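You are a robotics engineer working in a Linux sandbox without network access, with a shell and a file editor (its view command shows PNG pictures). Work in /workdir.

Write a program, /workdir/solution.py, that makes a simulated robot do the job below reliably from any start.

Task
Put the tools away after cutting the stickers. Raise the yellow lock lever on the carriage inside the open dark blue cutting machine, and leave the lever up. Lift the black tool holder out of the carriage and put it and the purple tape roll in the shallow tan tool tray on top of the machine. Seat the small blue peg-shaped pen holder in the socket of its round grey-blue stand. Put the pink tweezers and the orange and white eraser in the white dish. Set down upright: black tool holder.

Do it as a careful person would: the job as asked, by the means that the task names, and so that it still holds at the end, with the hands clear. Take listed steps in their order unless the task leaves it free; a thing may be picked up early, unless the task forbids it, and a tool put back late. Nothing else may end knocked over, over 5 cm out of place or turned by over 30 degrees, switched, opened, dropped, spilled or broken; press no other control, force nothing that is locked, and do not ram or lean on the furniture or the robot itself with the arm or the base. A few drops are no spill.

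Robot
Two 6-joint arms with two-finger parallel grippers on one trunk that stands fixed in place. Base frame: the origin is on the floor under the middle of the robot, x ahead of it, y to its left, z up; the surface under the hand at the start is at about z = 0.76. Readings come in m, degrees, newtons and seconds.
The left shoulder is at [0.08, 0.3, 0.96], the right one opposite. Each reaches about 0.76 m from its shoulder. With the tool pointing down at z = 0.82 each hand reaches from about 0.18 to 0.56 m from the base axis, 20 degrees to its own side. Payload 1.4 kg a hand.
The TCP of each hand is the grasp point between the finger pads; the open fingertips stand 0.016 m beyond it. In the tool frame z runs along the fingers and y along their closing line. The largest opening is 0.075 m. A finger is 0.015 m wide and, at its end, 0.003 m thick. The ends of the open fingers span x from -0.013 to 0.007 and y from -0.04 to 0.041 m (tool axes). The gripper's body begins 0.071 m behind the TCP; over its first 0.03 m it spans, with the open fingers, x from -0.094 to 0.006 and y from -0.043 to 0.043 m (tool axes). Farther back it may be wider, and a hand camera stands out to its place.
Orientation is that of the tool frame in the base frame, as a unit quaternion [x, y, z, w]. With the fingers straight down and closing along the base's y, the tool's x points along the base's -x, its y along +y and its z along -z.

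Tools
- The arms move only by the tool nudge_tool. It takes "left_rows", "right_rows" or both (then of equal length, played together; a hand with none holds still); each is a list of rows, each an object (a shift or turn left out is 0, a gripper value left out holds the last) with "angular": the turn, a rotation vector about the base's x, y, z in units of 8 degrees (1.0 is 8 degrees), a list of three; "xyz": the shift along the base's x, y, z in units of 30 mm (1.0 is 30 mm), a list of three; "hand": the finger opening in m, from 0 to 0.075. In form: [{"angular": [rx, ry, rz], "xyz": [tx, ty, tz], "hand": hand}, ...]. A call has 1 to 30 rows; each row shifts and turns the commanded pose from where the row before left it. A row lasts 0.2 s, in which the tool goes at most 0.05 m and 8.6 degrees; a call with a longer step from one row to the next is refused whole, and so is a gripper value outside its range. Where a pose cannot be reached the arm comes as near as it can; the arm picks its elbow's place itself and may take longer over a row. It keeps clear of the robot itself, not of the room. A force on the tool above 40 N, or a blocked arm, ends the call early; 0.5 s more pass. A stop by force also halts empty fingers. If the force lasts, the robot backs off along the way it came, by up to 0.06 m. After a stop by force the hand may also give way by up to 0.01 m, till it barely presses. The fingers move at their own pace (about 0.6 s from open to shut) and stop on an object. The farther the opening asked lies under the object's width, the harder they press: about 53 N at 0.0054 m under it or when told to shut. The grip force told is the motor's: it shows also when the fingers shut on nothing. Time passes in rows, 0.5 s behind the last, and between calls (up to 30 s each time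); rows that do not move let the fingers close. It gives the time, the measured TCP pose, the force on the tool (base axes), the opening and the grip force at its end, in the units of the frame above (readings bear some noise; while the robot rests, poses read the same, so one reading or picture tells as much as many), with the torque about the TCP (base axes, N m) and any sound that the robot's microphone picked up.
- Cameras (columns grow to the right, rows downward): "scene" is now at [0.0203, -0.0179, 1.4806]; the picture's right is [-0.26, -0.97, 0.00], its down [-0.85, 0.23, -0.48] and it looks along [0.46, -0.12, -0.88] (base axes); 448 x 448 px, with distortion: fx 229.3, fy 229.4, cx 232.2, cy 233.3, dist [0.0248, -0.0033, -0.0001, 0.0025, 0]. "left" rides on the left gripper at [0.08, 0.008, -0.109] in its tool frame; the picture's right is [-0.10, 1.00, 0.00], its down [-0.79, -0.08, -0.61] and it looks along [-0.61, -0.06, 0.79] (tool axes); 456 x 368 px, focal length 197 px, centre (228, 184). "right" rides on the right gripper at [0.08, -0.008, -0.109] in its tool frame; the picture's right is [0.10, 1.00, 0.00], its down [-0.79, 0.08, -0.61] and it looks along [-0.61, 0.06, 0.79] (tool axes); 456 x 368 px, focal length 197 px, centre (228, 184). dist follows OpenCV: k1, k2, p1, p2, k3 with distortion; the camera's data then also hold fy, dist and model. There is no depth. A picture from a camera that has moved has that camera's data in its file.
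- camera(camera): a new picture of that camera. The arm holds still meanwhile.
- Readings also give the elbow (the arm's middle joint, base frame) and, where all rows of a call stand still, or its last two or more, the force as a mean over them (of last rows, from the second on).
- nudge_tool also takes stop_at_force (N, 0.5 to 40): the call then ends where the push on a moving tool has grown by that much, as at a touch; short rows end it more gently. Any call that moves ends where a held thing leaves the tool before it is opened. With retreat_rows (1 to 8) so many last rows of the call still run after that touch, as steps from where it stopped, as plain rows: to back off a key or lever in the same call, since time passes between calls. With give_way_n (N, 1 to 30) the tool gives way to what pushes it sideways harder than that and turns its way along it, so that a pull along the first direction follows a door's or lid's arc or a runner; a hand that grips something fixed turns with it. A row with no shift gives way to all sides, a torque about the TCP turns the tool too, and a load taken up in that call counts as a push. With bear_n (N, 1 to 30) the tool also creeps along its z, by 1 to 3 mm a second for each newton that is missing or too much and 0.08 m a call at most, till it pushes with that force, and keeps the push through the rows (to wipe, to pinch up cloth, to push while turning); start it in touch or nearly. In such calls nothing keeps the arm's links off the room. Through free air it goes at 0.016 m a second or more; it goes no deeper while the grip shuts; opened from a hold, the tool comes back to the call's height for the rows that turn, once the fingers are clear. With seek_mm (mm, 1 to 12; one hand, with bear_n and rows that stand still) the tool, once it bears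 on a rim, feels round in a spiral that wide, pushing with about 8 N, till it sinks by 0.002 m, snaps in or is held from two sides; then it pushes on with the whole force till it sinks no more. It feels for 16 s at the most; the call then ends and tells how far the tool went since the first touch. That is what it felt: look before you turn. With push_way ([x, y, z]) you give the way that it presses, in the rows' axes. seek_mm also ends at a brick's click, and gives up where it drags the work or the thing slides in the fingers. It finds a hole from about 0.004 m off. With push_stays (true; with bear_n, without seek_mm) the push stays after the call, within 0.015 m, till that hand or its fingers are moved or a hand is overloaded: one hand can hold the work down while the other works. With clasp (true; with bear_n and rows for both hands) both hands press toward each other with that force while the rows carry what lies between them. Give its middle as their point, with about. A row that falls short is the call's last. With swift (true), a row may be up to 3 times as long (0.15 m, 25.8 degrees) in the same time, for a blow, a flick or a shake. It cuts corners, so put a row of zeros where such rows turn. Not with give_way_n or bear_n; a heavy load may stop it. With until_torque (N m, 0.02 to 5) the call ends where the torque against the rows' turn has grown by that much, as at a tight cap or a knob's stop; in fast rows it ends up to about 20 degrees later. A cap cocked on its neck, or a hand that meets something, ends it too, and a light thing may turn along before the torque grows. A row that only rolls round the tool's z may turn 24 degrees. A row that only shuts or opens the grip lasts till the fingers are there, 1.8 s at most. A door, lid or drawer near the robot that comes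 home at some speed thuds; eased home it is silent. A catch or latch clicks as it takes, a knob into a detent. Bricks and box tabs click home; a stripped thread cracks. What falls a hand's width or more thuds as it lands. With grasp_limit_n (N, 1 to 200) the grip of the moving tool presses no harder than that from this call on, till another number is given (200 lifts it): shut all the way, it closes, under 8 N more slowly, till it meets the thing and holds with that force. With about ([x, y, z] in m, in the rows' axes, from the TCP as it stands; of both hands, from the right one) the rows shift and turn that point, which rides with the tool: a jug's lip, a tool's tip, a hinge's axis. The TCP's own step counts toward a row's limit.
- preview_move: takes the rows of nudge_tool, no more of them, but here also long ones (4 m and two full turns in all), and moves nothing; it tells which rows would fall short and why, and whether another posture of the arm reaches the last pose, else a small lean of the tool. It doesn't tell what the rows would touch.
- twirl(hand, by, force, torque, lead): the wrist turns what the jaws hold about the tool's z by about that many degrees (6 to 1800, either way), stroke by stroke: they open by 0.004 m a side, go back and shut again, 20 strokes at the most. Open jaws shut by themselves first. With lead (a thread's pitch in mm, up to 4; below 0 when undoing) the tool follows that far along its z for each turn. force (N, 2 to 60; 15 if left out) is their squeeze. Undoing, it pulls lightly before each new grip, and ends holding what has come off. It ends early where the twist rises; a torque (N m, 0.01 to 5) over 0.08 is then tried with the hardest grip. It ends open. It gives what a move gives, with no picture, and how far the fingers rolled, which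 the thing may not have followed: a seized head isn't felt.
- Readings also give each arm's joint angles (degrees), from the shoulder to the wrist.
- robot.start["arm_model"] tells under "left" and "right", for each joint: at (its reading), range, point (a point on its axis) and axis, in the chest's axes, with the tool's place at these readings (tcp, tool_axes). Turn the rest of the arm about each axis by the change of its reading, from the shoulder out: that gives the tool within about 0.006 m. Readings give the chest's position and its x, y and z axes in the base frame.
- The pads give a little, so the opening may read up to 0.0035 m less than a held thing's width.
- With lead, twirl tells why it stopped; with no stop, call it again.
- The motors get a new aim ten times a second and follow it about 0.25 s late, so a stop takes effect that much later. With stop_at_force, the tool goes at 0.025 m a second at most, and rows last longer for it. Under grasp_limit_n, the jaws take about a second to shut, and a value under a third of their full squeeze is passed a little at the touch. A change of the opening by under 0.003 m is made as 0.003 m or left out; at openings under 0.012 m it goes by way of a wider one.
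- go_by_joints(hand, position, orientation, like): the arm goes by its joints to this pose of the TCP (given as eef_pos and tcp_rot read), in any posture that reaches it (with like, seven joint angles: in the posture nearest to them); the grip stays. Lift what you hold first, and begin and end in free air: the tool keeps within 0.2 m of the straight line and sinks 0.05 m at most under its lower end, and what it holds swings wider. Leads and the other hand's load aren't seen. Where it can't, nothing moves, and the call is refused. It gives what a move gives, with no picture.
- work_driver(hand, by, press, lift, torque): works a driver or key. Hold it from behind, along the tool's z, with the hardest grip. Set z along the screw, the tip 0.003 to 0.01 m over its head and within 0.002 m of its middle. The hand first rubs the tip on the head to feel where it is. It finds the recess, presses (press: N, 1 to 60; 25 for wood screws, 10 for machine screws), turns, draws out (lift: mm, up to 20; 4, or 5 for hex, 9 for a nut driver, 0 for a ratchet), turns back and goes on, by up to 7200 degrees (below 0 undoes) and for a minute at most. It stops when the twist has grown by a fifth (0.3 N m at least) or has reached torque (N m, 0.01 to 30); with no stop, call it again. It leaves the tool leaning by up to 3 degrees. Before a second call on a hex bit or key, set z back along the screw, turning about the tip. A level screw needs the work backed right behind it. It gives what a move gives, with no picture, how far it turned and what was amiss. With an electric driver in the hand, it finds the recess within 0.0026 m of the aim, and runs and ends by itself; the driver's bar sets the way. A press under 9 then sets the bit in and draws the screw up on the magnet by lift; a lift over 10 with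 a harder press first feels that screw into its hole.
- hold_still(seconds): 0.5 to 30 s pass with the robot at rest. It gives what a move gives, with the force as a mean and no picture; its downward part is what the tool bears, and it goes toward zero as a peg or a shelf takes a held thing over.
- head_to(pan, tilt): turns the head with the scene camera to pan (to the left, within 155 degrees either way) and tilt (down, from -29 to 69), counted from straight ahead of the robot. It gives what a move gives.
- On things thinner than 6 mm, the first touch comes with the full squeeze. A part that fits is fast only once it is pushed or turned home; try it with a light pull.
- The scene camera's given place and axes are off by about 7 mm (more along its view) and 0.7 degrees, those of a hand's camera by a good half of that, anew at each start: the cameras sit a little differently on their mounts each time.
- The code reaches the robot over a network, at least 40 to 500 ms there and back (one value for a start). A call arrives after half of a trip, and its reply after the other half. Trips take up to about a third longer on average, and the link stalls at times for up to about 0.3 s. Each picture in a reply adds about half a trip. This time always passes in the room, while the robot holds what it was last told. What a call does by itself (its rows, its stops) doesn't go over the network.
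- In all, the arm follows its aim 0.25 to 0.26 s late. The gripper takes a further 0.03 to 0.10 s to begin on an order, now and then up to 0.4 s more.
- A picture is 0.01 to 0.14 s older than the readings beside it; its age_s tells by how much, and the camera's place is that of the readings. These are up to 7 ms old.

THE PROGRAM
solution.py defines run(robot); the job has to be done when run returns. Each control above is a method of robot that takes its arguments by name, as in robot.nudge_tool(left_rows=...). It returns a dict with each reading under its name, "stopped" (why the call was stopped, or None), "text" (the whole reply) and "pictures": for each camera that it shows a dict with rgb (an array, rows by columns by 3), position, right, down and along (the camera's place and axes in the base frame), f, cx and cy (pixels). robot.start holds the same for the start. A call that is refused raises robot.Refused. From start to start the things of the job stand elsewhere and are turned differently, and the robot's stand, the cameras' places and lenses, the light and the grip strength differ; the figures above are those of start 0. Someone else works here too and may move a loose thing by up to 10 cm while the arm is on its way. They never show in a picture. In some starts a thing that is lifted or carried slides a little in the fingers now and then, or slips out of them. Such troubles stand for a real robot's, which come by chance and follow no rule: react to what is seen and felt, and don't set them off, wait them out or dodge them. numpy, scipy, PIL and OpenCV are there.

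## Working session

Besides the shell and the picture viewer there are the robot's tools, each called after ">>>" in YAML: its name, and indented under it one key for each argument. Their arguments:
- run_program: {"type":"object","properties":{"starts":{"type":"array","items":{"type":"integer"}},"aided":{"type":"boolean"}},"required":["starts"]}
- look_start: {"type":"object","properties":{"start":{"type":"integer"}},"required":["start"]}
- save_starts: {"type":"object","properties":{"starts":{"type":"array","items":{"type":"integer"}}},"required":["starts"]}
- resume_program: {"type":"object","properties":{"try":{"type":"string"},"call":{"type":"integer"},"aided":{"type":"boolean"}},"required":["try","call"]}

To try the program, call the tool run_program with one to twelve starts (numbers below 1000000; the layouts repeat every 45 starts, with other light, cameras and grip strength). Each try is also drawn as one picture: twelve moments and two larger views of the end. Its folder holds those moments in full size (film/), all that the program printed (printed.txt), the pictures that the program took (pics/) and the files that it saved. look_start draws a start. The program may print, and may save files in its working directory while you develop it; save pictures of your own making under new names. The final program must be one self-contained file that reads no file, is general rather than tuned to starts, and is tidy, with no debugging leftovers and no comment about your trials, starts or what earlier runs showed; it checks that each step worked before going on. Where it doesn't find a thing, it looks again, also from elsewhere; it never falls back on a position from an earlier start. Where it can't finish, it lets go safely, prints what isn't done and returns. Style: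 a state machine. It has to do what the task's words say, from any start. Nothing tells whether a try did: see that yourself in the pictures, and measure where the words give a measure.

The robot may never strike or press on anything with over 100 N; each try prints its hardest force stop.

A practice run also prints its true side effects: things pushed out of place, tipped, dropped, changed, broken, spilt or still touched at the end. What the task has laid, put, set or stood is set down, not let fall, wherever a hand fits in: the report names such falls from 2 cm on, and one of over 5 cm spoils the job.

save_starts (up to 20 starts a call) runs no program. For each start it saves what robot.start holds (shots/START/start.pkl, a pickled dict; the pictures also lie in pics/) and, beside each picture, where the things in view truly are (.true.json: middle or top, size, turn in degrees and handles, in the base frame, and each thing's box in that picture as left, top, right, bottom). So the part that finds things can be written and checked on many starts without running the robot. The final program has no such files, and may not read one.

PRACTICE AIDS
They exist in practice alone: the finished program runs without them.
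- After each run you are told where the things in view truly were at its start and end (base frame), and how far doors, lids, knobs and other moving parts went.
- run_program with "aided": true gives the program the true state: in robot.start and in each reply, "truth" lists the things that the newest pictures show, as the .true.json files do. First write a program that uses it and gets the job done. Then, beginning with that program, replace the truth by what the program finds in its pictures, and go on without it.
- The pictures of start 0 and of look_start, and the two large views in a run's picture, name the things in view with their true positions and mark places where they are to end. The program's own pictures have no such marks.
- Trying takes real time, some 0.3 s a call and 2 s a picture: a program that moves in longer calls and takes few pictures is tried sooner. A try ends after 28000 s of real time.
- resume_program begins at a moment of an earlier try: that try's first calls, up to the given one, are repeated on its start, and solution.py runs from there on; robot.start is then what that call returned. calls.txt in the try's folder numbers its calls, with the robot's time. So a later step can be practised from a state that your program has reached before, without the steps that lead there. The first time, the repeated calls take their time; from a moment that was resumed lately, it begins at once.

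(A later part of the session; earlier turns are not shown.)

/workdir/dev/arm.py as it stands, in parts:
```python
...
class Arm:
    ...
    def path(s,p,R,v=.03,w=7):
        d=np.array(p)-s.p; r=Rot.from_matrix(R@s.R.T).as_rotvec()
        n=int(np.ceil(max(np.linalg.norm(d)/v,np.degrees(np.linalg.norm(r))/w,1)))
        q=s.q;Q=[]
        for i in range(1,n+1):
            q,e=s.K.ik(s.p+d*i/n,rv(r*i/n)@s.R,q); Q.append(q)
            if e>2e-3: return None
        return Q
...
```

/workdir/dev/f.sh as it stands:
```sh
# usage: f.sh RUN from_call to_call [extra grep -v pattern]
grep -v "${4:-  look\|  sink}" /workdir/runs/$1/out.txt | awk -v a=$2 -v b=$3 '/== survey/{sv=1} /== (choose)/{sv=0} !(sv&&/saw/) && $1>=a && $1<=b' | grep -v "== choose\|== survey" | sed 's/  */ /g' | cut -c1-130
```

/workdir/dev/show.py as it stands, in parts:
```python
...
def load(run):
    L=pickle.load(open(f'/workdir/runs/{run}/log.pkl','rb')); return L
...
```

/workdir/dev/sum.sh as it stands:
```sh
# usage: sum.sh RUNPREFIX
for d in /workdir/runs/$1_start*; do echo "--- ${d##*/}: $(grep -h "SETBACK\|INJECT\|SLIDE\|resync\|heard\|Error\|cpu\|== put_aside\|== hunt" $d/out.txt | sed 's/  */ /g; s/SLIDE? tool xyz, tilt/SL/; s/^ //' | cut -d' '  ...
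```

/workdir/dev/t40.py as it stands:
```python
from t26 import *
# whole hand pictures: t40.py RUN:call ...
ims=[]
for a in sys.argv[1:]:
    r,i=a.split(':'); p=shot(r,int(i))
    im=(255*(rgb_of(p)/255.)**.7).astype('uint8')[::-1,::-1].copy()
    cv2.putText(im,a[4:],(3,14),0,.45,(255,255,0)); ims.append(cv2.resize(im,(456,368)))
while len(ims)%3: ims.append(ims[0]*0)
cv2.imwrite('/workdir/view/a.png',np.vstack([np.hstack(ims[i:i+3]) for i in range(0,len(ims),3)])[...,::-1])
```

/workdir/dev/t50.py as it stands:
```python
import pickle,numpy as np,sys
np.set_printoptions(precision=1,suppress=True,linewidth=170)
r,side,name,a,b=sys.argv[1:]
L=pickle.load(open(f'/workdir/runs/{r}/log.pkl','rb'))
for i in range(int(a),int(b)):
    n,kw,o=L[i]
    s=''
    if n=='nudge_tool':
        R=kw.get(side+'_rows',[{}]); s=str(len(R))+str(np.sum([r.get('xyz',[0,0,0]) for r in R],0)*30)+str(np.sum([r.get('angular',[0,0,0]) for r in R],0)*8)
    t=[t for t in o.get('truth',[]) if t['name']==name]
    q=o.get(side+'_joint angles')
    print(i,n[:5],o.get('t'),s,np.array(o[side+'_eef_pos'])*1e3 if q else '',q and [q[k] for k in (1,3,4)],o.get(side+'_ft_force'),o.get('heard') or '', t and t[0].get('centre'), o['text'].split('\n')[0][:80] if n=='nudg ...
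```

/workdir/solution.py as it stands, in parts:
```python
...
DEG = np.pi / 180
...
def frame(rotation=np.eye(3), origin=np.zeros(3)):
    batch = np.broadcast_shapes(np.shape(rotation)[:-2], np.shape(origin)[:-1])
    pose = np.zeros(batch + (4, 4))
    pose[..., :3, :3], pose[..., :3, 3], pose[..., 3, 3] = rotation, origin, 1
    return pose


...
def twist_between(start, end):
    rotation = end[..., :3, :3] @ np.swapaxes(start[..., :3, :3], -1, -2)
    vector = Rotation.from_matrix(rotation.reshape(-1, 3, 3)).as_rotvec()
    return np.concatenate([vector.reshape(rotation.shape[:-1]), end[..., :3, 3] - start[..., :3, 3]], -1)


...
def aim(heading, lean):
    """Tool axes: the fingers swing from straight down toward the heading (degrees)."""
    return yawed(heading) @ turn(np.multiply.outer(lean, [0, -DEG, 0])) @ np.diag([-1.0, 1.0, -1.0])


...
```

>>> run_program:
  starts: [32,33,34,35,36,37]
  aided: true

```text
start 32: the program ran to its end; ended at 791 s after 350 calls; force stops 0; side effects: cut holder was dropped, not set down; contour holder was let fall 7 cm into its place; picture: runs/025_start32/film.png
truly, at the start (base frame, m): washi tape middle [0.449, 0.39, 0.767], turned 134.0 degrees; plotter tool tray top [0.753, 0.1, 0.886], turned -90.0 degrees; holder lock lever middle [0.678, -0.004, 0.84], turned to 0.0 degrees (shut 0.0, open 75.0); contour holder middle [0.679, 0.01, 0.829], turned -90.0 degrees; pen holder middle [0.388, 0.203, 0.785], turned -61.0 degrees; holder stand top [0.44, 0.1, 0.764], turned -90.0 degrees; craft tweezers middle [0.366, -0.147, 0.761], turned 37.0 degrees; sorting dish middle [0.51, -0.367, 0.781], turned 86.0 degrees; eraser middle [0.341, -0.433, 0.766], turned 147.0 degrees; tweezer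 leg middle [0.36, -0.152, 0.765], turned to -0.0 degrees (shut 0.0, open 3.0); holder stand middle [0.44, 0.1, 0.775], turned -90.0 degrees; plotter front cover middle [0.546, 0.0, 0.783], turned to 119.6 degrees (shut 0.0, open 120.0); notebook cover middle [0.712, -0.458, 0.772], turned to -0.0 degrees (shut 0.0, open 180.0); data lead connector middle [0.657, 0.564, 0.764], turned 117.0 degrees; plotter control panel middle [0.753, -0.126, 0.911], turned to 12.0 degrees (shut 12.0, open 62.0); data lead middle [0.735, 0.469, 0.763]
truly, at the end (base frame, m): washi tape middle [0.752, 0.153, 0.893], turned 144.0 degrees; plotter tool tray top [0.753, 0.1, 0.886], turned -90.0 degrees; holder lock lever middle [0.688, -0.018, 0.84], turned to 75.0 degrees (shut 0.0, open 75.0); contour holder middle [0.628, -0.002, 0.793], turned -54.0 degrees; pen holder middle [0.459, 0.091, 0.789], turned 93.0 degrees; holder stand top [0.459, 0.092, 0.764], turned -91.0 degrees; craft tweezers middle [0.506, -0.396, 0.798], turned 43.0 degrees; sorting dish middle [0.51, -0.367, 0.781], turned 86.0 degrees; eraser middle [0.502, -0.357, 0.778], turned -150.0 degrees; tweezer leg middle [0.5, -0.402, 0.796], turned to -0.0 degrees (shut 0.0, open 3.0)
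truly, parts that move: holder lock lever turns from 0 (shut) to 75 (open) degrees: 0 at the start, 0 to 75 on the way, 75 at the end; tweezer leg turns from 0 (shut) to 3 (open) degrees: -0 at the start, -0 to 0.5 on the way, -0 at the end; plotter front cover turns from 0 (shut) to 120 (open) degrees: 119.6 at the start, 119.6 to 119.6 on the way, 119.6 at the end; notebook cover turns from 0 (shut) to 180 (open) degrees: -0 at the start, -0 to -0 on the way, -0 at the end; plotter control panel turns from 12 (shut) to 62 (open) degrees: 12 at the start, 12 to 12 on the way, 12 at the end; plotter carriage slides from -52 (shut) to 252 (open) mm: 90 at the start, 89.9 to 90.1 on the way, 89.9 at the end; feed key slides from 0 (shut) to 2 (open) mm: -0 at the start, -0 to -0 on the way, -0 at the end; start key slides from 0 (shut) to 2 (open) mm: -0 at the start, -0 to -0 on the way, -0 at the end
Setback: the left arm was stopped: dropped
Setback: the black tool holder can't be found
Setback: the fingers did not get the black tool holder
Setback: the black tool holder can't be found
Setback: the right arm was stopped: dropped
Not done: putting the black tool holder in the tray.

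start 33: the program ran to its end; ended at 933 s after 393 calls; force stops 0; side effects: cut holder tipped; washi tipped; washi was dropped, not set down; washi tape was let fall 17 cm into its place; picture: runs/025_start33/film.png
truly, at the start (base frame, m): washi tape middle [0.508, 0.326, 0.767], turned -124.0 degrees; plotter tool tray top [0.703, 0.15, 0.886], turned -90.0 degrees; holder lock lever middle [0.628, 0.046, 0.84], turned to 0.0 degrees (shut 0.0, open 75.0); contour holder middle [0.629, 0.06, 0.829], turned -90.0 degrees; pen holder middle [0.369, 0.386, 0.785], turned -124.0 degrees; holder stand top [0.39, 0.15, 0.764], turned -90.0 degrees; craft tweezers middle [0.309, -0.159, 0.761], turned -92.0 degrees; sorting dish middle [0.475, -0.31, 0.781], turned 77.0 degrees; eraser middle [0.376, -0.413, 0.766], turned -166.0 degrees; tweezer leg middle [0.309, -0.152, 0.765], turned to -0.0 degrees (shut 0.0, open 3.0); notebook cover middle [0.662, -0.408, 0.772], turned to -0.0 degrees (shut 0.0, open 180.0); flowered notebook middle [0.662, -0.408, 0.765], turned -104.0 degrees; home key middle [0.671, -0.132, 0.91], slid to -0.0 (shut 0.0, open 0.002); start key middle [0.671, -0.09, 0.91], slid to -0.0 (shut 0.0, open 0.002); feed key middle [0.671, -0.048, 0.91], slid to -0.0 (shut 0.0, open 0.002); plotter front cover middle [0.496, 0.05, 0.783], turned to 119.6 degrees (shut 0.0, open 120.0)
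truly, at the end (base frame, m): washi tape middle [0.587, 0.218, 0.802], turned -70.0 degrees; plotter tool tray top [0.703, 0.15, 0.886], turned -90.0 degrees; holder lock lever middle [0.638, 0.032, 0.84], turned to 75.0 degrees (shut 0.0, open 75.0); contour holder middle [0.715, 0.222, 0.899], turned 80.0 degrees; pen holder middle [0.391, 0.15, 0.789], turned -114.0 degrees; holder stand top [0.39, 0.15, 0.764], turned -90.0 degrees; craft tweezers middle [0.444, -0.307, 0.794], turned -147.0 degrees; sorting dish middle [0.475, -0.309, 0.781], turned 75.0 degrees; eraser middle [0.483, -0.317, 0.778], turned -140.0 degrees; tweezer leg middle [0.452, -0.303, 0.796], turned to -0.0 degrees (shut 0.0, open 3.0)
truly, parts that move: holder lock lever turns from 0 (shut) to 75 (open) degrees: 0 at the start, 0 to 75 on the way, 75 at the end; tweezer leg turns from 0 (shut) to 3 (open) degrees: -0 at the start, -0 to 0.4 on the way, -0 at the end; notebook cover turns from 0 (shut) to 180 (open) degrees: -0 at the start, -0 to -0 on the way, -0 at the end; home key slides from 0 (shut) to 2 (open) mm: -0 at the start, -0 to -0 on the way, -0 at the end; start key slides from 0 (shut) to 2 (open) mm: -0 at the start, -0 to -0 on the way, -0 at the end; feed key slides from 0 (shut) to 2 (open) mm: -0 at the start, -0 to -0 on the way, -0 at the end; plotter front cover turns from 0 (shut) to 120 (open) degrees: 119.6 at the start, 119.6 to 119.6 on the way, 119.6 at the end; plotter control panel turns from 12 (shut) to 62 (open) degrees: 12 at the start, 12 to 12 on the way, 12 at the end
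Setback: the left arm was stopped: dropped
Setback: the fingers did not get the black tool holder
Setback: not all is in the tray
Setback: there is no way to take the black tool holder
Setback: there is no way to take the black tool holder
Setback: there is no way to take the black tool holder
Setback: there is no way to take the black tool holder
Setback: there is no way to take the black tool holder
Setback: the left arm was stopped: dropped
Setback: someone has moved the tape roll
Setback: someone has moved the tape roll
Setback: someone has moved the tape roll
Setback: someone has moved the tape roll
Setback: someone has moved the tape roll
Setback: someone has moved the tape roll
Setback: someone has moved the tape roll
Setback: someone has moved the tweezers
Not done: putting the black tool holder in the tray.
Not done: putting the tape roll in the tray.

start 34: the program ran to its end; ended at 863 s after 474 calls; force stops 0; side effects: eraser was dropped, not set down; eraser was let fall 10 cm into its place; picture: runs/025_start34/film.png
truly, at the start (base frame, m): washi tape middle [0.397, 0.551, 0.767], turned 11.0 degrees; plotter tool tray top [0.603, 0.25, 0.886], turned -90.0 degrees; contour holder middle [0.529, 0.16, 0.829], turned -90.0 degrees; pen holder middle [0.308, 0.48, 0.785], turned 101.0 degrees; holder stand top [0.29, 0.25, 0.764], turned -90.0 degrees; sorting dish middle [0.307, -0.137, 0.781], turned -165.0 degrees; eraser middle [0.232, -0.255, 0.766], turned -31.0 degrees; notebook cover middle [0.562, -0.308, 0.772], turned to -0.0 degrees (shut 0.0, open 180.0); flowered notebook middle [0.562, -0.308, 0.765], turned -104.0 degrees; small parcel middle [0.52, -0.57, 0.78], turned -85.0 degrees; data lead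 connector middle [0.507, 0.714, 0.764], turned 117.0 degrees; home key middle [0.571, -0.032, 0.91], slid to -0.0 (shut 0.0, open 0.002); data lead middle [0.585, 0.619, 0.763]; holder stand middle [0.29, 0.25, 0.775], turned -90.0 degrees; data lead connector middle [0.585, 0.708, 0.764], turned 134.0 degrees; plotter control panel middle [0.603, 0.024, 0.911], turned to 12.0 degrees (shut 12.0, open 62.0)
truly, at the end (base frame, m): washi tape middle [0.601, 0.277, 0.893], turned 65.0 degrees; plotter tool tray top [0.603, 0.25, 0.886], turned -90.0 degrees; contour holder middle [0.602, 0.18, 0.911], turned -139.0 degrees; pen holder middle [0.289, 0.25, 0.789], turned 88.0 degrees; holder stand top [0.29, 0.25, 0.764], turned -90.0 degrees; sorting dish middle [0.307, -0.137, 0.781], turned -165.0 degrees; eraser middle [0.307, -0.137, 0.776], turned 172.0 degrees; small parcel middle [0.52, -0.57, 0.78], turned -85.0 degrees
truly, parts that move: notebook cover turns from 0 (shut) to 180 (open) degrees: -0 at the start, -0 to -0 on the way, -0 at the end; home key slides from 0 (shut) to 2 (open) mm: -0 at the start, -0 to -0 on the way, -0 at the end; plotter control panel turns from 12 (shut) to 62 (open) degrees: 12 at the start, 12 to 12 on the way, 12 at the end; plotter carriage slides from -52 (shut) to 252 (open) mm: 90 at the start, 90 to 90.4 on the way, 90.4 at the end; plotter front cover turns from 0 (shut) to 120 (open) degrees: 119.6 at the start, 119.6 to 119.6 on the way, 119.6 at the end; power key slides from 0 (shut) to 2 (open) mm: -0 at the start, -0 to -0 on the way, -0 at the end; holder lock lever turns from 0 (shut) to 75 (open) degrees: 0 at the start, 0 to 75 on the way, 75 at the end; feed key slides from 0 (shut) to 2 (open) mm: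 -0 at the start, -0 to -0 on the way, -0 at the end
Setback: the left arm was stopped: dropped
Setback: the tweezers can't be found
Setback: row 1 steps farther than a row can; nothing moved
Setback: row 1 steps farther than a row can; nothing moved
Setback: row 1 steps farther than a row can; nothing moved
Setback: row 1 steps farther than a row can; nothing moved
Setback: row 1 steps farther than a row can; nothing moved
Setback: the right arm was stopped: dropped
Not done: putting the tweezers in the dish.

start 35: the program ran to its end; ended at 664 s after 288 calls; force stops 1, the hardest at 40 N; side effects: none; picture: runs/025_start35/film.png
truly, at the start (base frame, m): washi tape middle [0.452, 0.349, 0.767], turned 98.0 degrees; plotter tool tray top [0.753, 0.1, 0.886], turned -90.0 degrees; holder lock lever middle [0.678, -0.004, 0.84], turned to 0.0 degrees (shut 0.0, open 75.0); contour holder middle [0.679, 0.01, 0.829], turned -90.0 degrees; pen holder middle [0.371, 0.313, 0.785], turned -31.0 degrees; holder stand top [0.44, 0.1, 0.764], turned -90.0 degrees; craft tweezers middle [0.411, -0.185, 0.761], turned -167.0 degrees; sorting dish middle [0.528, -0.418, 0.781], turned -8.0 degrees; eraser middle [0.415, -0.382, 0.766], turned -166.0 degrees; tweezer leg middle [0.418, -0.184, 0.765], turned to -0.0 degrees (shut 0.0, open 3.0); holder stand middle [0.44, 0.1, 0.775], turned -90.0 degrees; plotter front cover middle [0.546, 0.0, 0.783], turned to 119.6 degrees (shut 0.0, open 120.0); notebook cover middle [0.712, -0.458, 0.772], turned to -0.0 degrees (shut 0.0, open 180.0); feed key middle [0.721, -0.098, 0.91], slid to -0.0 (shut 0.0, open 0.002); data lead connector middle [0.657, 0.564, 0.764], turned 117.0 degrees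; plotter control panel middle [0.753, -0.126, 0.911], turned to 12.0 degrees (shut 12.0, open 62.0)
truly, at the end (base frame, m): washi tape middle [0.75, 0.072, 0.893], turned 136.0 degrees; plotter tool tray top [0.753, 0.1, 0.886], turned -90.0 degrees; holder lock lever middle [0.688, -0.018, 0.84], turned to 75.0 degrees (shut 0.0, open 75.0); contour holder middle [0.753, 0.17, 0.911], turned -87.0 degrees; pen holder middle [0.444, 0.099, 0.789], turned -25.0 degrees; holder stand top [0.443, 0.099, 0.764], turned -90.0 degrees; craft tweezers middle [0.495, -0.41, 0.792], turned -167.0 degrees; sorting dish middle [0.528, -0.418, 0.781], turned -8.0 degrees; eraser middle [0.537, -0.429, 0.778], turned -150.0 degrees; tweezer leg middle [0.503, -0.408, 0.793], turned to -0.0 degrees (shut 0.0, open 3.0)
truly, parts that move: holder lock lever turns from 0 (shut) to 75 (open) degrees: 0 at the start, 0 to 75 on the way, 75 at the end; tweezer leg turns from 0 (shut) to 3 (open) degrees: -0 at the start, -0 to 0.3 on the way, -0 at the end; plotter front cover turns from 0 (shut) to 120 (open) degrees: 119.6 at the start, 119.6 to 119.6 on the way, 119.6 at the end; notebook cover turns from 0 (shut) to 180 (open) degrees: -0 at the start, -0 to -0 on the way, -0 at the end; feed key slides from 0 (shut) to 2 (open) mm: -0 at the start, -0 to -0 on the way, -0 at the end; plotter control panel turns from 12 (shut) to 62 (open) degrees: 12 at the start, 12 to 12 on the way, 12 at the end; plotter carriage slides from -52 (shut) to 252 (open) mm: 90 at the start, 90 to 90.4 on the way, 90.3 at the end; start key slides from 0 (shut) to 2 (open) mm: -0 at the start, -0 to -0 on the way, -0 at the end
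Setback: the left arm was stopped: stopped in row 28 (left hand): the force on the tool passed its limit at 40 N (the readings are from after the stop); the commanded pose is now the measured one
Setback: the left arm was stopped: dropped
Setback: the right arm was stopped: dropped
Setback: the right arm was stopped: stopped in row 6 (right hand): the held thing left the tool; the commanded pose is now the measured one

start 36: the program crashed; ended at 242 s after 122 calls; force stops 0; side effects: cut holder tipped; washi tipped; contour holder was let fall 4 cm into its place; picture: runs/025_start36/film.png
truly, at the start (base frame, m): washi tape middle [0.494, 0.395, 0.767], turned 17.0 degrees; plotter tool tray top [0.703, 0.15, 0.886], turned -90.0 degrees; holder lock lever middle [0.628, 0.046, 0.84], turned to 0.0 degrees (shut 0.0, open 75.0); contour holder middle [0.629, 0.06, 0.829], turned -90.0 degrees; pen holder middle [0.302, 0.288, 0.785], turned -118.0 degrees; holder stand top [0.39, 0.15, 0.764], turned -90.0 degrees; craft tweezers middle [0.352, -0.143, 0.761], turned 15.0 degrees; sorting dish middle [0.45, -0.367, 0.781], turned -132.0 degrees; eraser middle [0.318, -0.206, 0.766], turned 166.0 degrees; tweezer leg middle [0.345, -0.144, 0.765], turned to -0.0 degrees (shut 0.0, open 3.0); notebook cover middle [0.662, -0.408, 0.772], turned to -0.0 degrees (shut 0.0, open 180.0); flowered notebook middle [0.662, -0.408, 0.765], turned -104.0 degrees; data lead connector middle [0.607, 0.614, 0.764], turned 117.0 degrees; start key middle [0.671, -0.09, 0.91], slid to -0.0 (shut 0.0, open 0.002); feed key middle [0.671, -0.048, 0.91], slid to -0.0 (shut 0.0, open 0.002); plotter front cover middle [0.496, 0.05, 0.783], turned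 to 119.6 degrees (shut 0.0, open 120.0)
truly, at the end (base frame, m): washi tape middle [0.709, 0.179, 0.906], turned 59.0 degrees; plotter tool tray top [0.703, 0.15, 0.886], turned -90.0 degrees; holder lock lever middle [0.638, 0.032, 0.84], turned to 75.0 degrees (shut 0.0, open 75.0); contour holder middle [0.717, 0.208, 0.899], turned -146.0 degrees; pen holder middle [0.302, 0.288, 0.785], turned -118.0 degrees; holder stand top [0.39, 0.15, 0.764], turned -90.0 degrees; sorting dish middle [0.45, -0.367, 0.781], turned -132.0 degrees; eraser middle [0.318, -0.206, 0.766], turned 166.0 degrees; plotter carriage middle [0.651, 0.059, 0.837], slid to 0.0902 (shut -0.052, open 0.252); craft plotter middle [0.661, 0.05, 0.829], turned -90.0 degrees; feed key middle [0.671, -0.048, 0.91], slid to -0.0 (shut 0.0, open 0.002); plotter front cover middle [0.496, 0.05, 0.783], turned to 119.6 degrees (shut 0.0, open 120.0); holder stand middle [0.39, 0.15, 0.775], turned -90.0 degrees; plotter control panel middle [0.703, -0.076, 0.911], turned to 12.0 degrees (shut 12.0, open 62.0); data lead middle [0.685, 0.519, 0.763]; steel ruler middle [0.764, 0.503, 0.766], turned -174.0 degrees
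truly, parts that move: holder lock lever turns from 0 (shut) to 75 (open) degrees: 0 at the start, 0 to 75 on the way, 75 at the end; tweezer leg turns from 0 (shut) to 3 (open) degrees: -0 at the start, -0 to -0 on the way, -0 at the end; notebook cover turns from 0 (shut) to 180 (open) degrees: -0 at the start, -0 to -0 on the way, -0 at the end; start key slides from 0 (shut) to 2 (open) mm: -0 at the start, -0 to -0 on the way, -0 at the end; feed key slides from 0 (shut) to 2 (open) mm: -0 at the start, -0 to -0 on the way, -0 at the end; plotter front cover turns from 0 (shut) to 120 (open) degrees: 119.6 at the start, 119.6 to 119.6 on the way, 119.6 at the end; plotter control panel turns from 12 (shut) to 62 (open) degrees: 12 at the start, 12 to 12 on the way, 12 at the end; home key slides from 0 (shut) to 2 (open) mm: -0 at the start, -0 to -0 on the way, -0 at the end
Setback: the left arm was stopped: dropped
Setback: the left arm was stopped: dropped
Traceback (most recent call last):
  File "solution.py", line 1964, in run
    _R.job=Job(_R); _R.job.run()
                    ~~~~~~~~~~^^
  File "solution.py", line 1351, in run
    state = state()
  File "solution.py", line 1602, in check
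    self.lose(other)
    ~~~~~~~~~^^^^^^^
  File "solution.py", line 1725, in lose
    known = self.things.pop(kind)
KeyError: <<run_path>.DullKind object at 0x7f865fd79010>

start 37: the program ran to its end; ended at 801 s after 376 calls; force stops 0; side effects: cut holder tipped; washi tipped; craft tweezers was let fall 4 cm into its place; picture: runs/025_start37/film.png
truly, at the start (base frame, m): washi tape middle [0.61, 0.397, 0.767], turned -120.0 degrees; plotter tool tray top [0.753, 0.1, 0.886], turned -90.0 degrees; holder lock lever middle [0.678, -0.004, 0.84], turned to 0.0 degrees (shut 0.0, open 75.0); contour holder middle [0.679, 0.01, 0.829], turned -90.0 degrees; pen holder middle [0.372, 0.242, 0.785], turned -93.0 degrees; holder stand top [0.44, 0.1, 0.764], turned -90.0 degrees; craft tweezers middle [0.377, -0.217, 0.761], turned 30.0 degrees; sorting dish middle [0.512, -0.363, 0.781], turned 152.0 degrees; eraser middle [0.373, -0.391, 0.766], turned 22.0 degrees; tweezer leg middle [0.371, -0.221, 0.765], turned to -0.0 degrees (shut 0.0, open 3.0); plotter front cover middle [0.546, 0.0, 0.783], turned to 119.6 degrees (shut 0.0, open 120.0); data lead connector middle [0.657, 0.564, 0.764], turned 117.0 degrees; notebook cover middle [0.712, -0.458, 0.772], turned to -0.0 degrees (shut 0.0, open 180.0); flowered notebook middle [0.712, -0.458, 0.765], turned -104.0 degrees; feed key middle [0.721, -0.098, 0.91], slid to -0.0 (shut 0.0, open 0.002); plotter control panel middle [0.753, -0.126, 0.911], turned to 12.0 degrees (shut 12.0, open 62.0)
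truly, at the end (base frame, m): washi tape middle [0.768, 0.06, 0.908], turned -121.0 degrees; plotter tool tray top [0.753, 0.1, 0.886], turned -90.0 degrees; holder lock lever middle [0.688, -0.019, 0.84], turned to 75.0 degrees (shut 0.0, open 75.0); contour holder middle [0.752, 0.057, 0.898], turned -131.0 degrees; pen holder middle [0.436, 0.103, 0.789], turned -94.0 degrees; holder stand top [0.435, 0.104, 0.764], turned -91.0 degrees; craft tweezers middle [0.488, -0.376, 0.791], turned 28.0 degrees; sorting dish middle [0.512, -0.363, 0.781], turned 152.0 degrees; eraser middle [0.52, -0.358, 0.79], turned 28.0 degrees; tweezer leg middle [0.483, -0.378, 0.797], turned to 0.0 degrees (shut 0.0, open 3.0)
truly, parts that move: holder lock lever turns from 0 (shut) to 75 (open) degrees: 0 at the start, 0 to 75 on the way, 75 at the end; tweezer leg turns from 0 (shut) to 3 (open) degrees: -0 at the start, -0 to 3.2 on the way, 0 at the end; plotter front cover turns from 0 (shut) to 120 (open) degrees: 119.6 at the start, 119.6 to 119.6 on the way, 119.6 at the end; notebook cover turns from 0 (shut) to 180 (open) degrees: -0 at the start, -0 to -0 on the way, -0 at the end; feed key slides from 0 (shut) to 2 (open) mm: -0 at the start, -0 to -0 on the way, -0 at the end; plotter control panel turns from 12 (shut) to 62 (open) degrees: 12 at the start, 12 to 12 on the way, 12 at the end; home key slides from 0 (shut) to 2 (open) mm: -0 at the start, -0 to -0 on the way, -0 at the end; start key slides from 0 (shut) to 2 (open) mm: -0 at the start, -0 to -0 on the way, -0 at the end
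Setback: the left arm was stopped: dropped
Setback: not all is in the tray
Setback: there is no way to take the black tool holder
Setback: there is no way to take the black tool holder
Setback: there is no way to take the black tool holder
Setback: there is no way to take the black tool holder
Setback: there is no way to take the black tool holder
Setback: there is no way to take the black tool holder
Setback: there is no way to take the black tool holder
Setback: there is no way to take the black tool holder
Setback: there is no way to take the tape roll
Setback: there is no way to take the tape roll
Setback: there is no way to take the tape roll
Setback: there is no way to take the tape roll
Setback: there is no way to take the tape roll
Setback: there is no way to take the tape roll
Setback: the left arm was stopped: dropped
Setback: the right arm was stopped: dropped
Not done: putting the black tool holder in the tray.
Not done: putting the tape roll in the tray.
```

```bash
cd /workdir && grep -l "held thing left" runs/*/printed.txt runs/*/out.txt 2>/dev/null | cut -d/ -f2 | sort -u | tr '\n' ' '; echo; bash dev/sum.sh 025 600 | grep "start3[45]"; n=$(grep "40 N\|force on" runs/025_start35/out.txt | head -1 | awk '{print $1}'); bash dev/f.sh 025_start35 $((n-8)) $((n+2)) zzz; n=$(grep "held thing" runs/025_start35/out.txt | head -1 | awk '{print $1}'); bash dev/f.sh 025_start35 $((n-5)) $((n+8)); python - <<'EOF'
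import sys; sys.path.insert(0,'/workdir/dev')
import json,glob
for f in glob.glob('/workdir/shots/34/pics/*true.json')+glob.glob('/workdir/shots/34/*true.json'):
    d=json.load(open(f)); d=d if isinstance(d,list) else d.get('things',d)
    print(f,[(t['name'],t.get('centre')) for t in d if 'tweez' in t['name']])
EOF
bash dev/f.sh 025_start34 150 400 | grep -i "tweez\|SETB" | head -20
```

```text
015_start12 021_start2 025_start35 
--- 025_start34: 38 heard : click;145 INJECT drop pen holder [-294.9 388. 832.3];146 SL [-21. 2.1 41.3 0.2] w 0.0;146 SETBACK the left arm was stopped: dropped;204 == hunt tweezers;230 SETBACK the tweezers can't be found;242 == hunt tweezers;251 resync [-0.2 5.9 1.1 -4.5 0.4 -0.6];253 resync [-0.1 3.9 3.9 -7.3 -0.1 -0.1];255 resync [ -0.1 9.5 3.2 -12.3 -0.1 -0. ];257 resync [ 0. 9.4 3.4 -12.4 -0.1 0.1];258 resync [ 0.1 9.3 2.9 -11.8 -0.1 -0. ];259 resync [ 0. 9.4 2.9 -11.8 -0.2 0. ];260 resync [ -0. 9.4 2.9 -11.8 -0.2 -0. ];261 resync [ 0. 9.4 2.9 -11.8 -0.2 0. ];262 resync [ 0. 9.4 2.9 -11.8 -0.2 0. ];263 res
--- 025_start35: 29 heard : click;83 SL [ 6.1 1.4 -11. -0.4] w 44.5;83 SETBACK the left arm was stopped: stopped in row 28 (left hand): the force on the tool ;84 SL [ 3.3 2.5 -2.8 -0.1] w 44.5;86 SL [-3.9 1.6 -3.3 -0.4] w 44.5;127 INJECT drop pen holder [-257.5 162.1 908.8];128 SL [31.6 0.4 82.8 -1.1] w 0.0;128 SETBACK the left arm was stopped: dropped;196 INJECT drop tweezers [-293.2 -185. 831.1];197 SL [22.8 8.1 42.1 -0.6] w 0.0;197 SETBACK the right arm was stopped: dropped;218 SL [19.7 4.3 34.9 -0.9] w 0.0;218 SETBACK the right arm was stopped: stopped in row 6 (right hand): the held thing left ;284 cpu 25
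 76 174 sink [ 0.1 -0.3 0. 1.5 0.8 0.9]
 77 176 sink [-0. -0.2 0.1 1.4 0.7 3.5]
 78 178 sink [ 0. -0.4 0. 1.3 0.9 6.1]
 79 180 closing [-0.2 -0.4 0.3 1.4 1.2 -0.8]
 80 182 closed 44.5 [-0.1 -0.3 0.2 0.8 1.2 -0.9]
 81 185 == carry tape roll
 83 199 SLIDE? tool xyz, tilt [ 6.1 1.4 -11. -0.4] w 44.5
 83 199 SETBACK the left arm was stopped: stopped in row 28 (left hand): the force on the tool passed its limit at 40 N (the readi
 83 199 == recover tape roll
 83 199 == carry tape roll
 84 205 SLIDE? tool xyz, tilt [ 3.3 2.5 -2.8 -0.1] w 44.5
 84 205 travelled -20/63 [ 53.4 76.9 952.2] [-0.5 -1. 0.1 0.2 -1.2 12. ]
 85 205 load err [ 2.9 -3.7 3.8] tilt est 17.1 true 16 w 44.5
 85 205 look left True 0.76 95 [ 0.2 0.2 -0. -2.4 -1.6 -5.1]
 85 205 == set_down tape roll
216 511 closing [ 0.2 -0.3 0.1 0.3 0.2 1.3]
217 513 closed 9.0 [ 0.2 -0.6 0.2 1.3 1. 2.3]
218 515 SLIDE? tool xyz, tilt [19.7 4.3 34.9 -0.9] w 0.0
218 515 SETBACK the right arm was stopped: stopped in row 6 (right hand): the held thing left the tool; the commanded pose is now 
218 515 == recover tweezers
222 526 == approach tweezers
224 538 travelled 15/22 [-340.7 -195.7 930. ] [-0.2 0.1 -0.2 0.4 -0.9 -0.3]
226 540 saw tweezers 0.84* [-283 -181 763] hd -172 err [-1.5 0.6]
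226 540 plan right 8/29
/workdir/shots/34/pics/000_scene.true.json []
/workdir/shots/34/pics/000_right.true.json []
/workdir/shots/34/pics/000_left.true.json []
151 261 not seen tweezers None
153 263 not seen tweezers 0.42 [ -0.9 -476.2 763. ]
155 265 not seen tweezers None
157 267 not seen tweezers None
196 338 not seen tweezers None
198 340 not seen tweezers None
200 342 not seen tweezers None
202 344 not seen tweezers None
204 347 not seen tweezers None
204 347 == approach tweezers
204 347 == hunt tweezers
206 351 not seen tweezers None
209 360 not seen tweezers None
213 374 not seen tweezers None
216 383 not seen tweezers None
219 394 not seen tweezers None
222 405 not seen tweezers 0.38 [ 46.4 -415.4 763. ]
226 420 not seen tweezers None
228 424 not seen tweezers 0.48 [ -24.9 -470.9 763. ]
230 430 not seen tweezers 0.35 [ -23.6 -500.5 763. ]
```

```bash
cd /workdir && python dev/t50.py 025_start35 left "washi tape" 81 86 | cut -c1-220; python dev/t50.py 025_start35 right "craft tweezers" 217 220 | cut -c1-200; grep -h "held thing" -B4 runs/015_start12/out.txt runs/021_start2/out.txt | cut -c1-150; python - <<'EOF'
import pickle,numpy as np,cv2
L=pickle.load(open('/workdir/runs/025_start34/log.pkl','rb'))
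for i,(n,kw,o) in enumerate(L):
    if not isinstance(o,str):
        t=[t for t in o.get('truth',[]) if t['name']=='craft tweezers']
        if t: print(i,n,kw.get('camera'),t[0].get('centre'),t[0].get('yaw')); break
ims=[L[0][2]['pictures']['scene']['rgb']]+[L[i][2]['pictures']['scene']['rgb'] for i in (196,198)]
cv2.imwrite('/workdir/view/a.png',np.hstack(ims)[...,::-1])
EOF
```

```text
81 nudge 185.1 9[-5.8  1.8 51.5][ 0.3 -0.6  0.1] [438.8 357.5 821.4] [26.5, 115.4, 26.3] [0.5, -0.8, -2.5]  [0.443, 0.347, 0.811] 
82 nudge 192.2 30[ 262.4 -218.1  197. ][ -5.4 -15.2  32. ] [ 703.2  144.7 1030.5] [54.1, 32.9, 33.2] [-2.6, 0.4, -0.7]  [0.71, 0.152, 1.004] 
83 nudge 198.8 30[ 18.1 -75.3   6.6][-10.3  -5.9   5.4] [ 719.8   74.2 1001.4] [63.1, 25.8, 26.5] [12.6, -4.1, 1.5]  [0.722, 0.085, 0.975] 
84 nudge 204.8 24[  7.1  -7.4 -23.4][-1.6 -3.   0.4] [727.   67.5 983.5] [59.6, 39.8, 12.2] [17.5, -4.9, 1.1]  [0.739, 0.076, 0.955] 
85 camer None   None None  [0.739, 0.076, 0.953] 
217 nudge 512.9 2[0 0 0][0 0 0] [ 395.6 -178.1  786.9] [18.8, 136.8, -9.0] [1.1, 0.0, -0.3]  [0.401, -0.183, 0.761] 
218 nudge 515.4 9[-5.6 -0.1 49.8][ 0.5 -0.6 -0.1] [ 390.5 -180.2  822.8] [10.9, 135.9, -0.4] [0.2, -0.2, 0.8]  [0.398, -0.182, 0.761] 
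219 nudge 522.5 30[-176.5 -377.8  164.5][  7.1  18.7 -67.8] [ 213.9 -558.1  983.2] [5.2, 97.6, 65.9] [2.7, -1.6, -1.4]  [0.398, -0.182, 0.761] 
246  574   look left False 0.45 13 [0. 0. 0. 0. 0. 0.]
246  574   saw tape roll 0.81 [-184  481  768] hd 0  err [ 3.6 -5.3]
254  587   sink [-0.  -0.1  0.  -1.  -0.1  4.4]
255  589   closing [-0.  -0.3  0.1 -1.2  0.7  2.7]
256  592 SETBACK the left arm was stopped: stopped in row 1 (left hand): the held thing left the tool; the commanded pose is now the measured one
--
196  398   look right False 0.78 39 [0. 0. 0. 0. 0. 0.]
196  398   saw dish 0.94* [-174 -361  782] hd -0  err [ 3.3 -3.3]
196  398 == set_down eraser
197  402   SLIDE? tool xyz, tilt [ 9.2 -3.2 18.4 77.1] w 0.0
197  402 SETBACK the right arm was stopped: stopped in row 8 (right hand): the held thing left the tool; the commanded pose is now the measured one
192 camera left [0.178, -0.029, 0.761] 84.0
```

View /workdir/view/a.png

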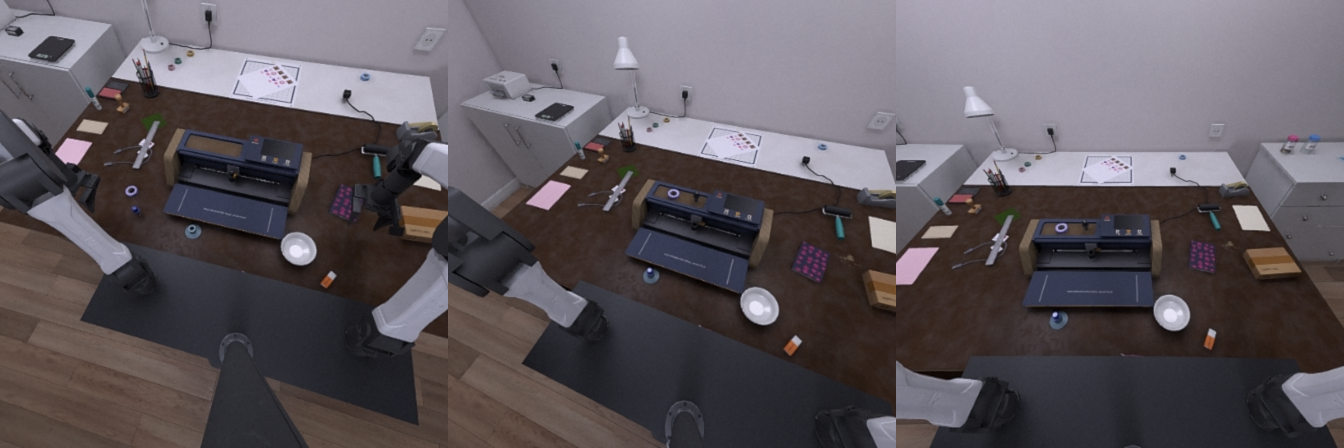

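```bash
cd /workdir && grep -n "ROBOT_STAND" -A3 src/p5* | head -8; bash dev/f.sh 025_start34 204 270 "  sink\|not seen" | grep "travel\|resync\|SETB" | awk 'NR<24' | cut -c1-110; cd dev; python t40.py 025_start34:192 025_start34:213 025_start34:216 025_start34:219
```

```text
205 351 travelled 15/22 [-338. 404.5 930. ] [ 0.3 -0.1 0.2 0.2 0.4 1.7]
208 360 travelled 15/22 [-338. -435.5 1000. ] [-0.1 0. -0.2 -2.1 0.2 0.8]
212 374 travelled -60/10 [-310. 192. 930.] [-0.3 -0.5 -0.3 2.2 -1.7 1. ]
215 383 travelled -0/22 [-340. -140. 930.] [ 0.5 0.2 0.1 0.4 1.2 -1.1]
218 394 travelled -0/22 [-160. 420. 930.] [-0.1 -0. -0.1 1.7 -0.2 0.4]
221 405 travelled 30/22 [-152. -450. 930.] [ 0.2 -0. -0.2 -0.5 -0.6 0.1]
225 420 travelled -15/22 [-158. 155.5 930. ] [-0.2 0.1 -0. -0.3 0.4 0. ]
227 424 travelled -30/22 [-152. -110. 930.] [-0. -0. 0.2 -0. 1.3 0.4]
229 430 travelled -30/34 [ -33.9 160. 1006. ] [-0.1 0. -0.2 1.3 -0.1 -2.4]
230 430 SETBACK the tweezers can't be found
243 451 travelled 15/22 [-338. 404.5 930. ] [ 0.3 -0.1 0. 0.8 0.3 0.7]
246 459 travelled 60/22 [-310. -472. 930.] [-0.2 -0.5 -0.2 -0.1 -0.9 1.5]
248 466 travelled 120/22 [-291.9 -282.3 930. ] [ 0.1 0.1 0. 0.9 0.9 -0.7]
251 473 resync [-0.2 5.9 1.1 -4.5 0.4 -0.6]
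251 473 travelled 50/-25/r8 [-350. -177.4 838.6] [ 2.1 -0.9 -0.7 -2.1 1.2 40.8]
253 475 resync [-0.1 3.9 3.9 -7.3 -0.1 -0.1]
253 475 travelled 49/-25/r8 [-350.7 -179.5 838.9] [ 0.3 -0.3 0. 0.4 1.4 41.7]
255 477 resync [ -0.1 9.5 3.2 -12.3 -0.1 -0. ]
257 479 resync [ 0. 9.4 3.4 -12.4 -0.1 0.1]
258 481 resync [ 0.1 9.3 2.9 -11.8 -0.1 -0. ]
259 483 resync [ 0. 9.4 2.9 -11.8 -0.2 0. ]
260 485 resync [ -0. 9.4 2.9 -11.8 -0.2 -0. ]
261 486 resync [ 0. 9.4 2.9 -11.8 -0.2 0. ]
```

View /workdir/view/a.png

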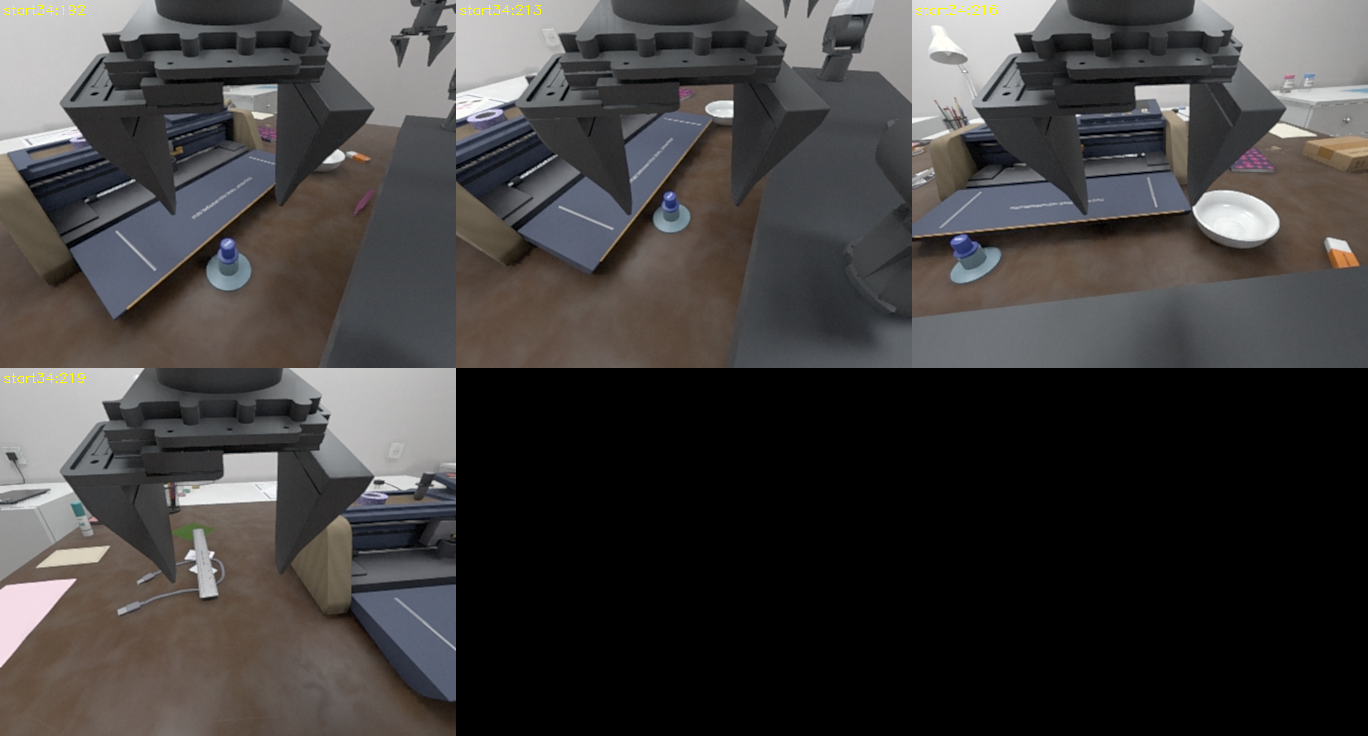

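```bash
cd /workdir && sed -n '/^FURNITURE/,/^def gaps/p' src/p[56]* | head -28; python - <<'EOF'
import pickle,numpy as np,cv2
L=pickle.load(open('/workdir/runs/025_start34/log.pkl','rb'))
for i in (251,255,259): 
    o=L[i][2]; print(i,o['right_eef_pos'],o['right_tcp_rot'],o['right_joint angles'],o['right_elbow'],o['right_ft_force'],[l[:300] for l in o['text'].split('\n') if not l.startswith(('left','right','t:','chest','head','truth'))][:3])
print(L[0][2]['arm_model']['right']['point'],L[0][2]['arm_model']['right']['range'])
EOF
bash dev/f.sh 025_start34 262 400 "  sink\|not seen\|resync" | head -12
```

```text
FURNITURE = [
    block((-390, 2000), (-2000, 2000), 760),                                      # table
    block((-203, -50), (-229, 229), 795.5), block((-60, 140), (-230, 230), 792),  # cover, bed
    block((15, 140), (-230, 230), 886), block((15, 39), (-230, 230), 894),        # tray, its rim
    block((109, 140), (-230, 230), 894), block((15, 140), (206, 267), 895),
    block((15, 140), (-267, -6), 895), block((22, 125), (-225, -28), 927),        # control panel
    block((-70, 0), (230, 267), 845), block((-45, 140), (230, 267), 895),         # side panels
    block((-70, 0), (-267, -230), 845), block((-45, 140), (-267, -230), 895),
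    (*SLEEVE[:2], 0, 0, 0, 0, 13 * MM, 0.8335),
]
ROBOT_STAND = [((-70, 165), (-405, 405), 900), ((0, 130), (240, 360), 1010), ((0, 130), (-360, -240), 1010)]
DISH_SHAPE = np.array([(0, 5), (22, 5), (33, 8), (47, 20), (56, 39), (60, 41)]) * MM


def prisms(sighting):
    """A thing as obstacles."""
    if sighting.kind is DISH:
        return [(*sighting.middle[:2], 0, 0, 0, ring * MM, radius * MM, sighting.pose[2, 3] + top * MM)
                for ring, radius, top in ((0, 40, 6), (48, 8, 15), (53, 5, 27), (57.5, 3, 41))]
    level, rows = frame(yawed(heading_of(sighting.pose))), []
    for part in sighting.kind.parts:
        points = apply(inverse(level) @ sighting.pose, part)
        middle, half = (points.min(0) + points.max(0)) / 2, np.ptp(points, axis=0) / 2
        radius = half[:2].min()
        rows.append((*apply(level, middle)[:2], heading_of(level), *(half[:2] - radius), 0, radius,
                     middle[2] + half[2]))
    return rows

251 [0.1711, -0.0167, 0.8762] [-0.429, 0.883, -0.004, -0.192] [61.0, 37.4, 0.0, 85.9, 75.3, 77.9, 7.2] [0.1469, -0.1418, 1.1699] [-0.3, -1.3, 1.4] []
255 [0.1701, -0.0165, 0.8755] [-0.428, 0.881, -0.014, -0.2] [61.2, 38.8, 0.0, 84.3, 76.9, 78.1, 7.4] [0.149, -0.137, 1.166] [-0.4, -1.5, 0.5] []
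259 [0.1704, -0.0169, 0.8731] [-0.427, 0.882, -0.014, -0.199] [61.3, 38.8, 0.0, 84.9, 76.3, 78.3, 7.4] [0.149, -0.137, 1.166] [0.5, -0.6, 0.5] []
[[0.06, -0.3, -0.0409], [0.08, -0.3001, 0.0], [0.08, -0.3001, 0.0], [0.1988, -0.3007, 0.2357], [0.4411, -0.3019, 0.1655], [0.4812, -0.3021, 0.0918], [0.4419, -0.3021, 0.0562]] [[-148.0, 173.0], [-88.0, 118.0], [0.0, 0.0], [2.0, 175.0], [-88.0, 88.0], [2.0, 178.0], [-118.0, 118.0]]
278 505 SETBACK row 1 steps farther than a row can; nothing moved
278 505 == recover tweezers
283 522 == approach tweezers
285 533 travelled 120/22 [-292.4 -282.9 930. ] [ 0.1 0.4 -0.2 0.9 0.6 -0.6]
287 534 look right True 0.94 67 [-0.4 -0. 0. -0.1 -0.7 -0.6]
287 534 saw tweezers 1.00* [-352 -176 763] hd 85 err [-1.4 2.7]
287 534 plan right 50/-25/r8
289 541 travelled 50/-25/r8 [-350.6 -176.8 838.6] [ 2. -1.3 -0.7 -1.2 1.9 41.8]
290 541 look right True 0.97 39 [-0.3 0.1 0.1 -0.1 -1. -0.2]
290 541 saw tweezers 0.95* [-352 -179 763] hd 84 err [-1.4 0.3]
290 541 == grasp tweezers
291 543 travelled 49/-25/r8 [-350.5 -179.3 838.8] [ 0.9 -0.1 -0.1 2.5 0.7 41.9]
```

```bash
cd /workdir && cat src/p1* > solution.py && cat >> solution.py <<'EOF'

def run(robot):
    import pickle
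    o=robot.nudge_tool(right_rows=[{'hand':.027},{},{}])
    P=frame(Rotation.from_quat(o['right_tcp_rot']).as_matrix(),o['right_eef_pos']); out=[]
    for y,z in ((-.03,.778),(-.2,.778),(-.03,.84)):
      for h in (-90,-45,0,45,90,135):
        for l in (-40,-25,-10,5,20):
            T=frame(aim(h,l),[.3,y,z]); s=twist_between(P,T)
            rows=[{'angular':(s[:3]/8/DEG).tolist(),'xyz':(s[3:]/.03).tolist()}]+[{'xyz':[-.2,0,0]}]*29
            try: r=robot.preview_move(right_rows=rows); out.append((y,z,h,l,{k:v for k,v in r.items() if k!='pictures'}))
            except robot.Refused as e: out.append((y,z,h,l,str(e)))
    pickle.dump(out,open('prev.pkl','wb'))
EOF
```

```text
(no output)
```

>>> run_program:
  starts: [34]
  aided: true

```text
start 34: the program ran to its end; ended at 9 s after 91 calls; force stops 0; side effects: none; picture: runs/026_start34/film.png
truly, at the start (base frame, m): washi tape middle [0.397, 0.551, 0.767], turned 11.0 degrees; plotter tool tray top [0.603, 0.25, 0.886], turned -90.0 degrees; contour holder middle [0.529, 0.16, 0.829], turned -90.0 degrees; pen holder middle [0.308, 0.48, 0.785], turned 101.0 degrees; holder stand top [0.29, 0.25, 0.764], turned -90.0 degrees; sorting dish middle [0.307, -0.137, 0.781], turned -165.0 degrees; eraser middle [0.232, -0.255, 0.766], turned -31.0 degrees; notebook cover middle [0.562, -0.308, 0.772], turned to -0.0 degrees (shut 0.0, open 180.0); flowered notebook middle [0.562, -0.308, 0.765], turned -104.0 degrees; small parcel middle [0.52, -0.57, 0.78], turned -85.0 degrees; data lead connector middle [0.507, 0.714, 0.764], turned 117.0 degrees; home key middle [0.571, -0.032, 0.91], slid to -0.0 (shut 0.0, open 0.002); data lead middle [0.585, 0.619, 0.763]; holder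 stand middle [0.29, 0.25, 0.775], turned -90.0 degrees; data lead connector middle [0.585, 0.708, 0.764], turned 134.0 degrees; plotter control panel middle [0.603, 0.024, 0.911], turned to 12.0 degrees (shut 12.0, open 62.0)
truly, at the end (base frame, m): washi tape middle [0.397, 0.551, 0.767], turned 11.0 degrees; plotter tool tray top [0.603, 0.25, 0.886], turned -90.0 degrees; contour holder middle [0.529, 0.16, 0.829], turned -90.0 degrees; pen holder middle [0.308, 0.48, 0.785], turned 101.0 degrees; holder stand top [0.29, 0.25, 0.764], turned -90.0 degrees; sorting dish middle [0.307, -0.137, 0.781], turned -165.0 degrees; eraser middle [0.232, -0.255, 0.766], turned -31.0 degrees; notebook cover middle [0.562, -0.308, 0.772], turned to -0.0 degrees (shut 0.0, open 180.0); flowered notebook middle [0.562, -0.308, 0.765], turned -104.0 degrees; small parcel middle [0.52, -0.57, 0.78], turned -85.0 degrees; data lead connector middle [0.507, 0.714, 0.764], turned 117.0 degrees; home key middle [0.571, -0.032, 0.91], slid to -0.0 (shut 0.0, open 0.002); data lead middle [0.585, 0.619, 0.763]; holder stand middle [0.29, 0.25, 0.775], turned -90.0 degrees; data lead connector middle [0.585, 0.708, 0.764], turned 134.0 degrees; plotter control panel middle [0.603, 0.024, 0.911], turned to 12.0 degrees (shut 12.0, open 62.0)
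truly, parts that move: notebook cover turns from 0 (shut) to 180 (open) degrees: -0 at the start, -0 to -0 on the way, -0 at the end; home key slides from 0 (shut) to 2 (open) mm: -0 at the start, -0 to -0 on the way, -0 at the end; plotter control panel turns from 12 (shut) to 62 (open) degrees: 12 at the start, 12 to 12 on the way, 12 at the end
```

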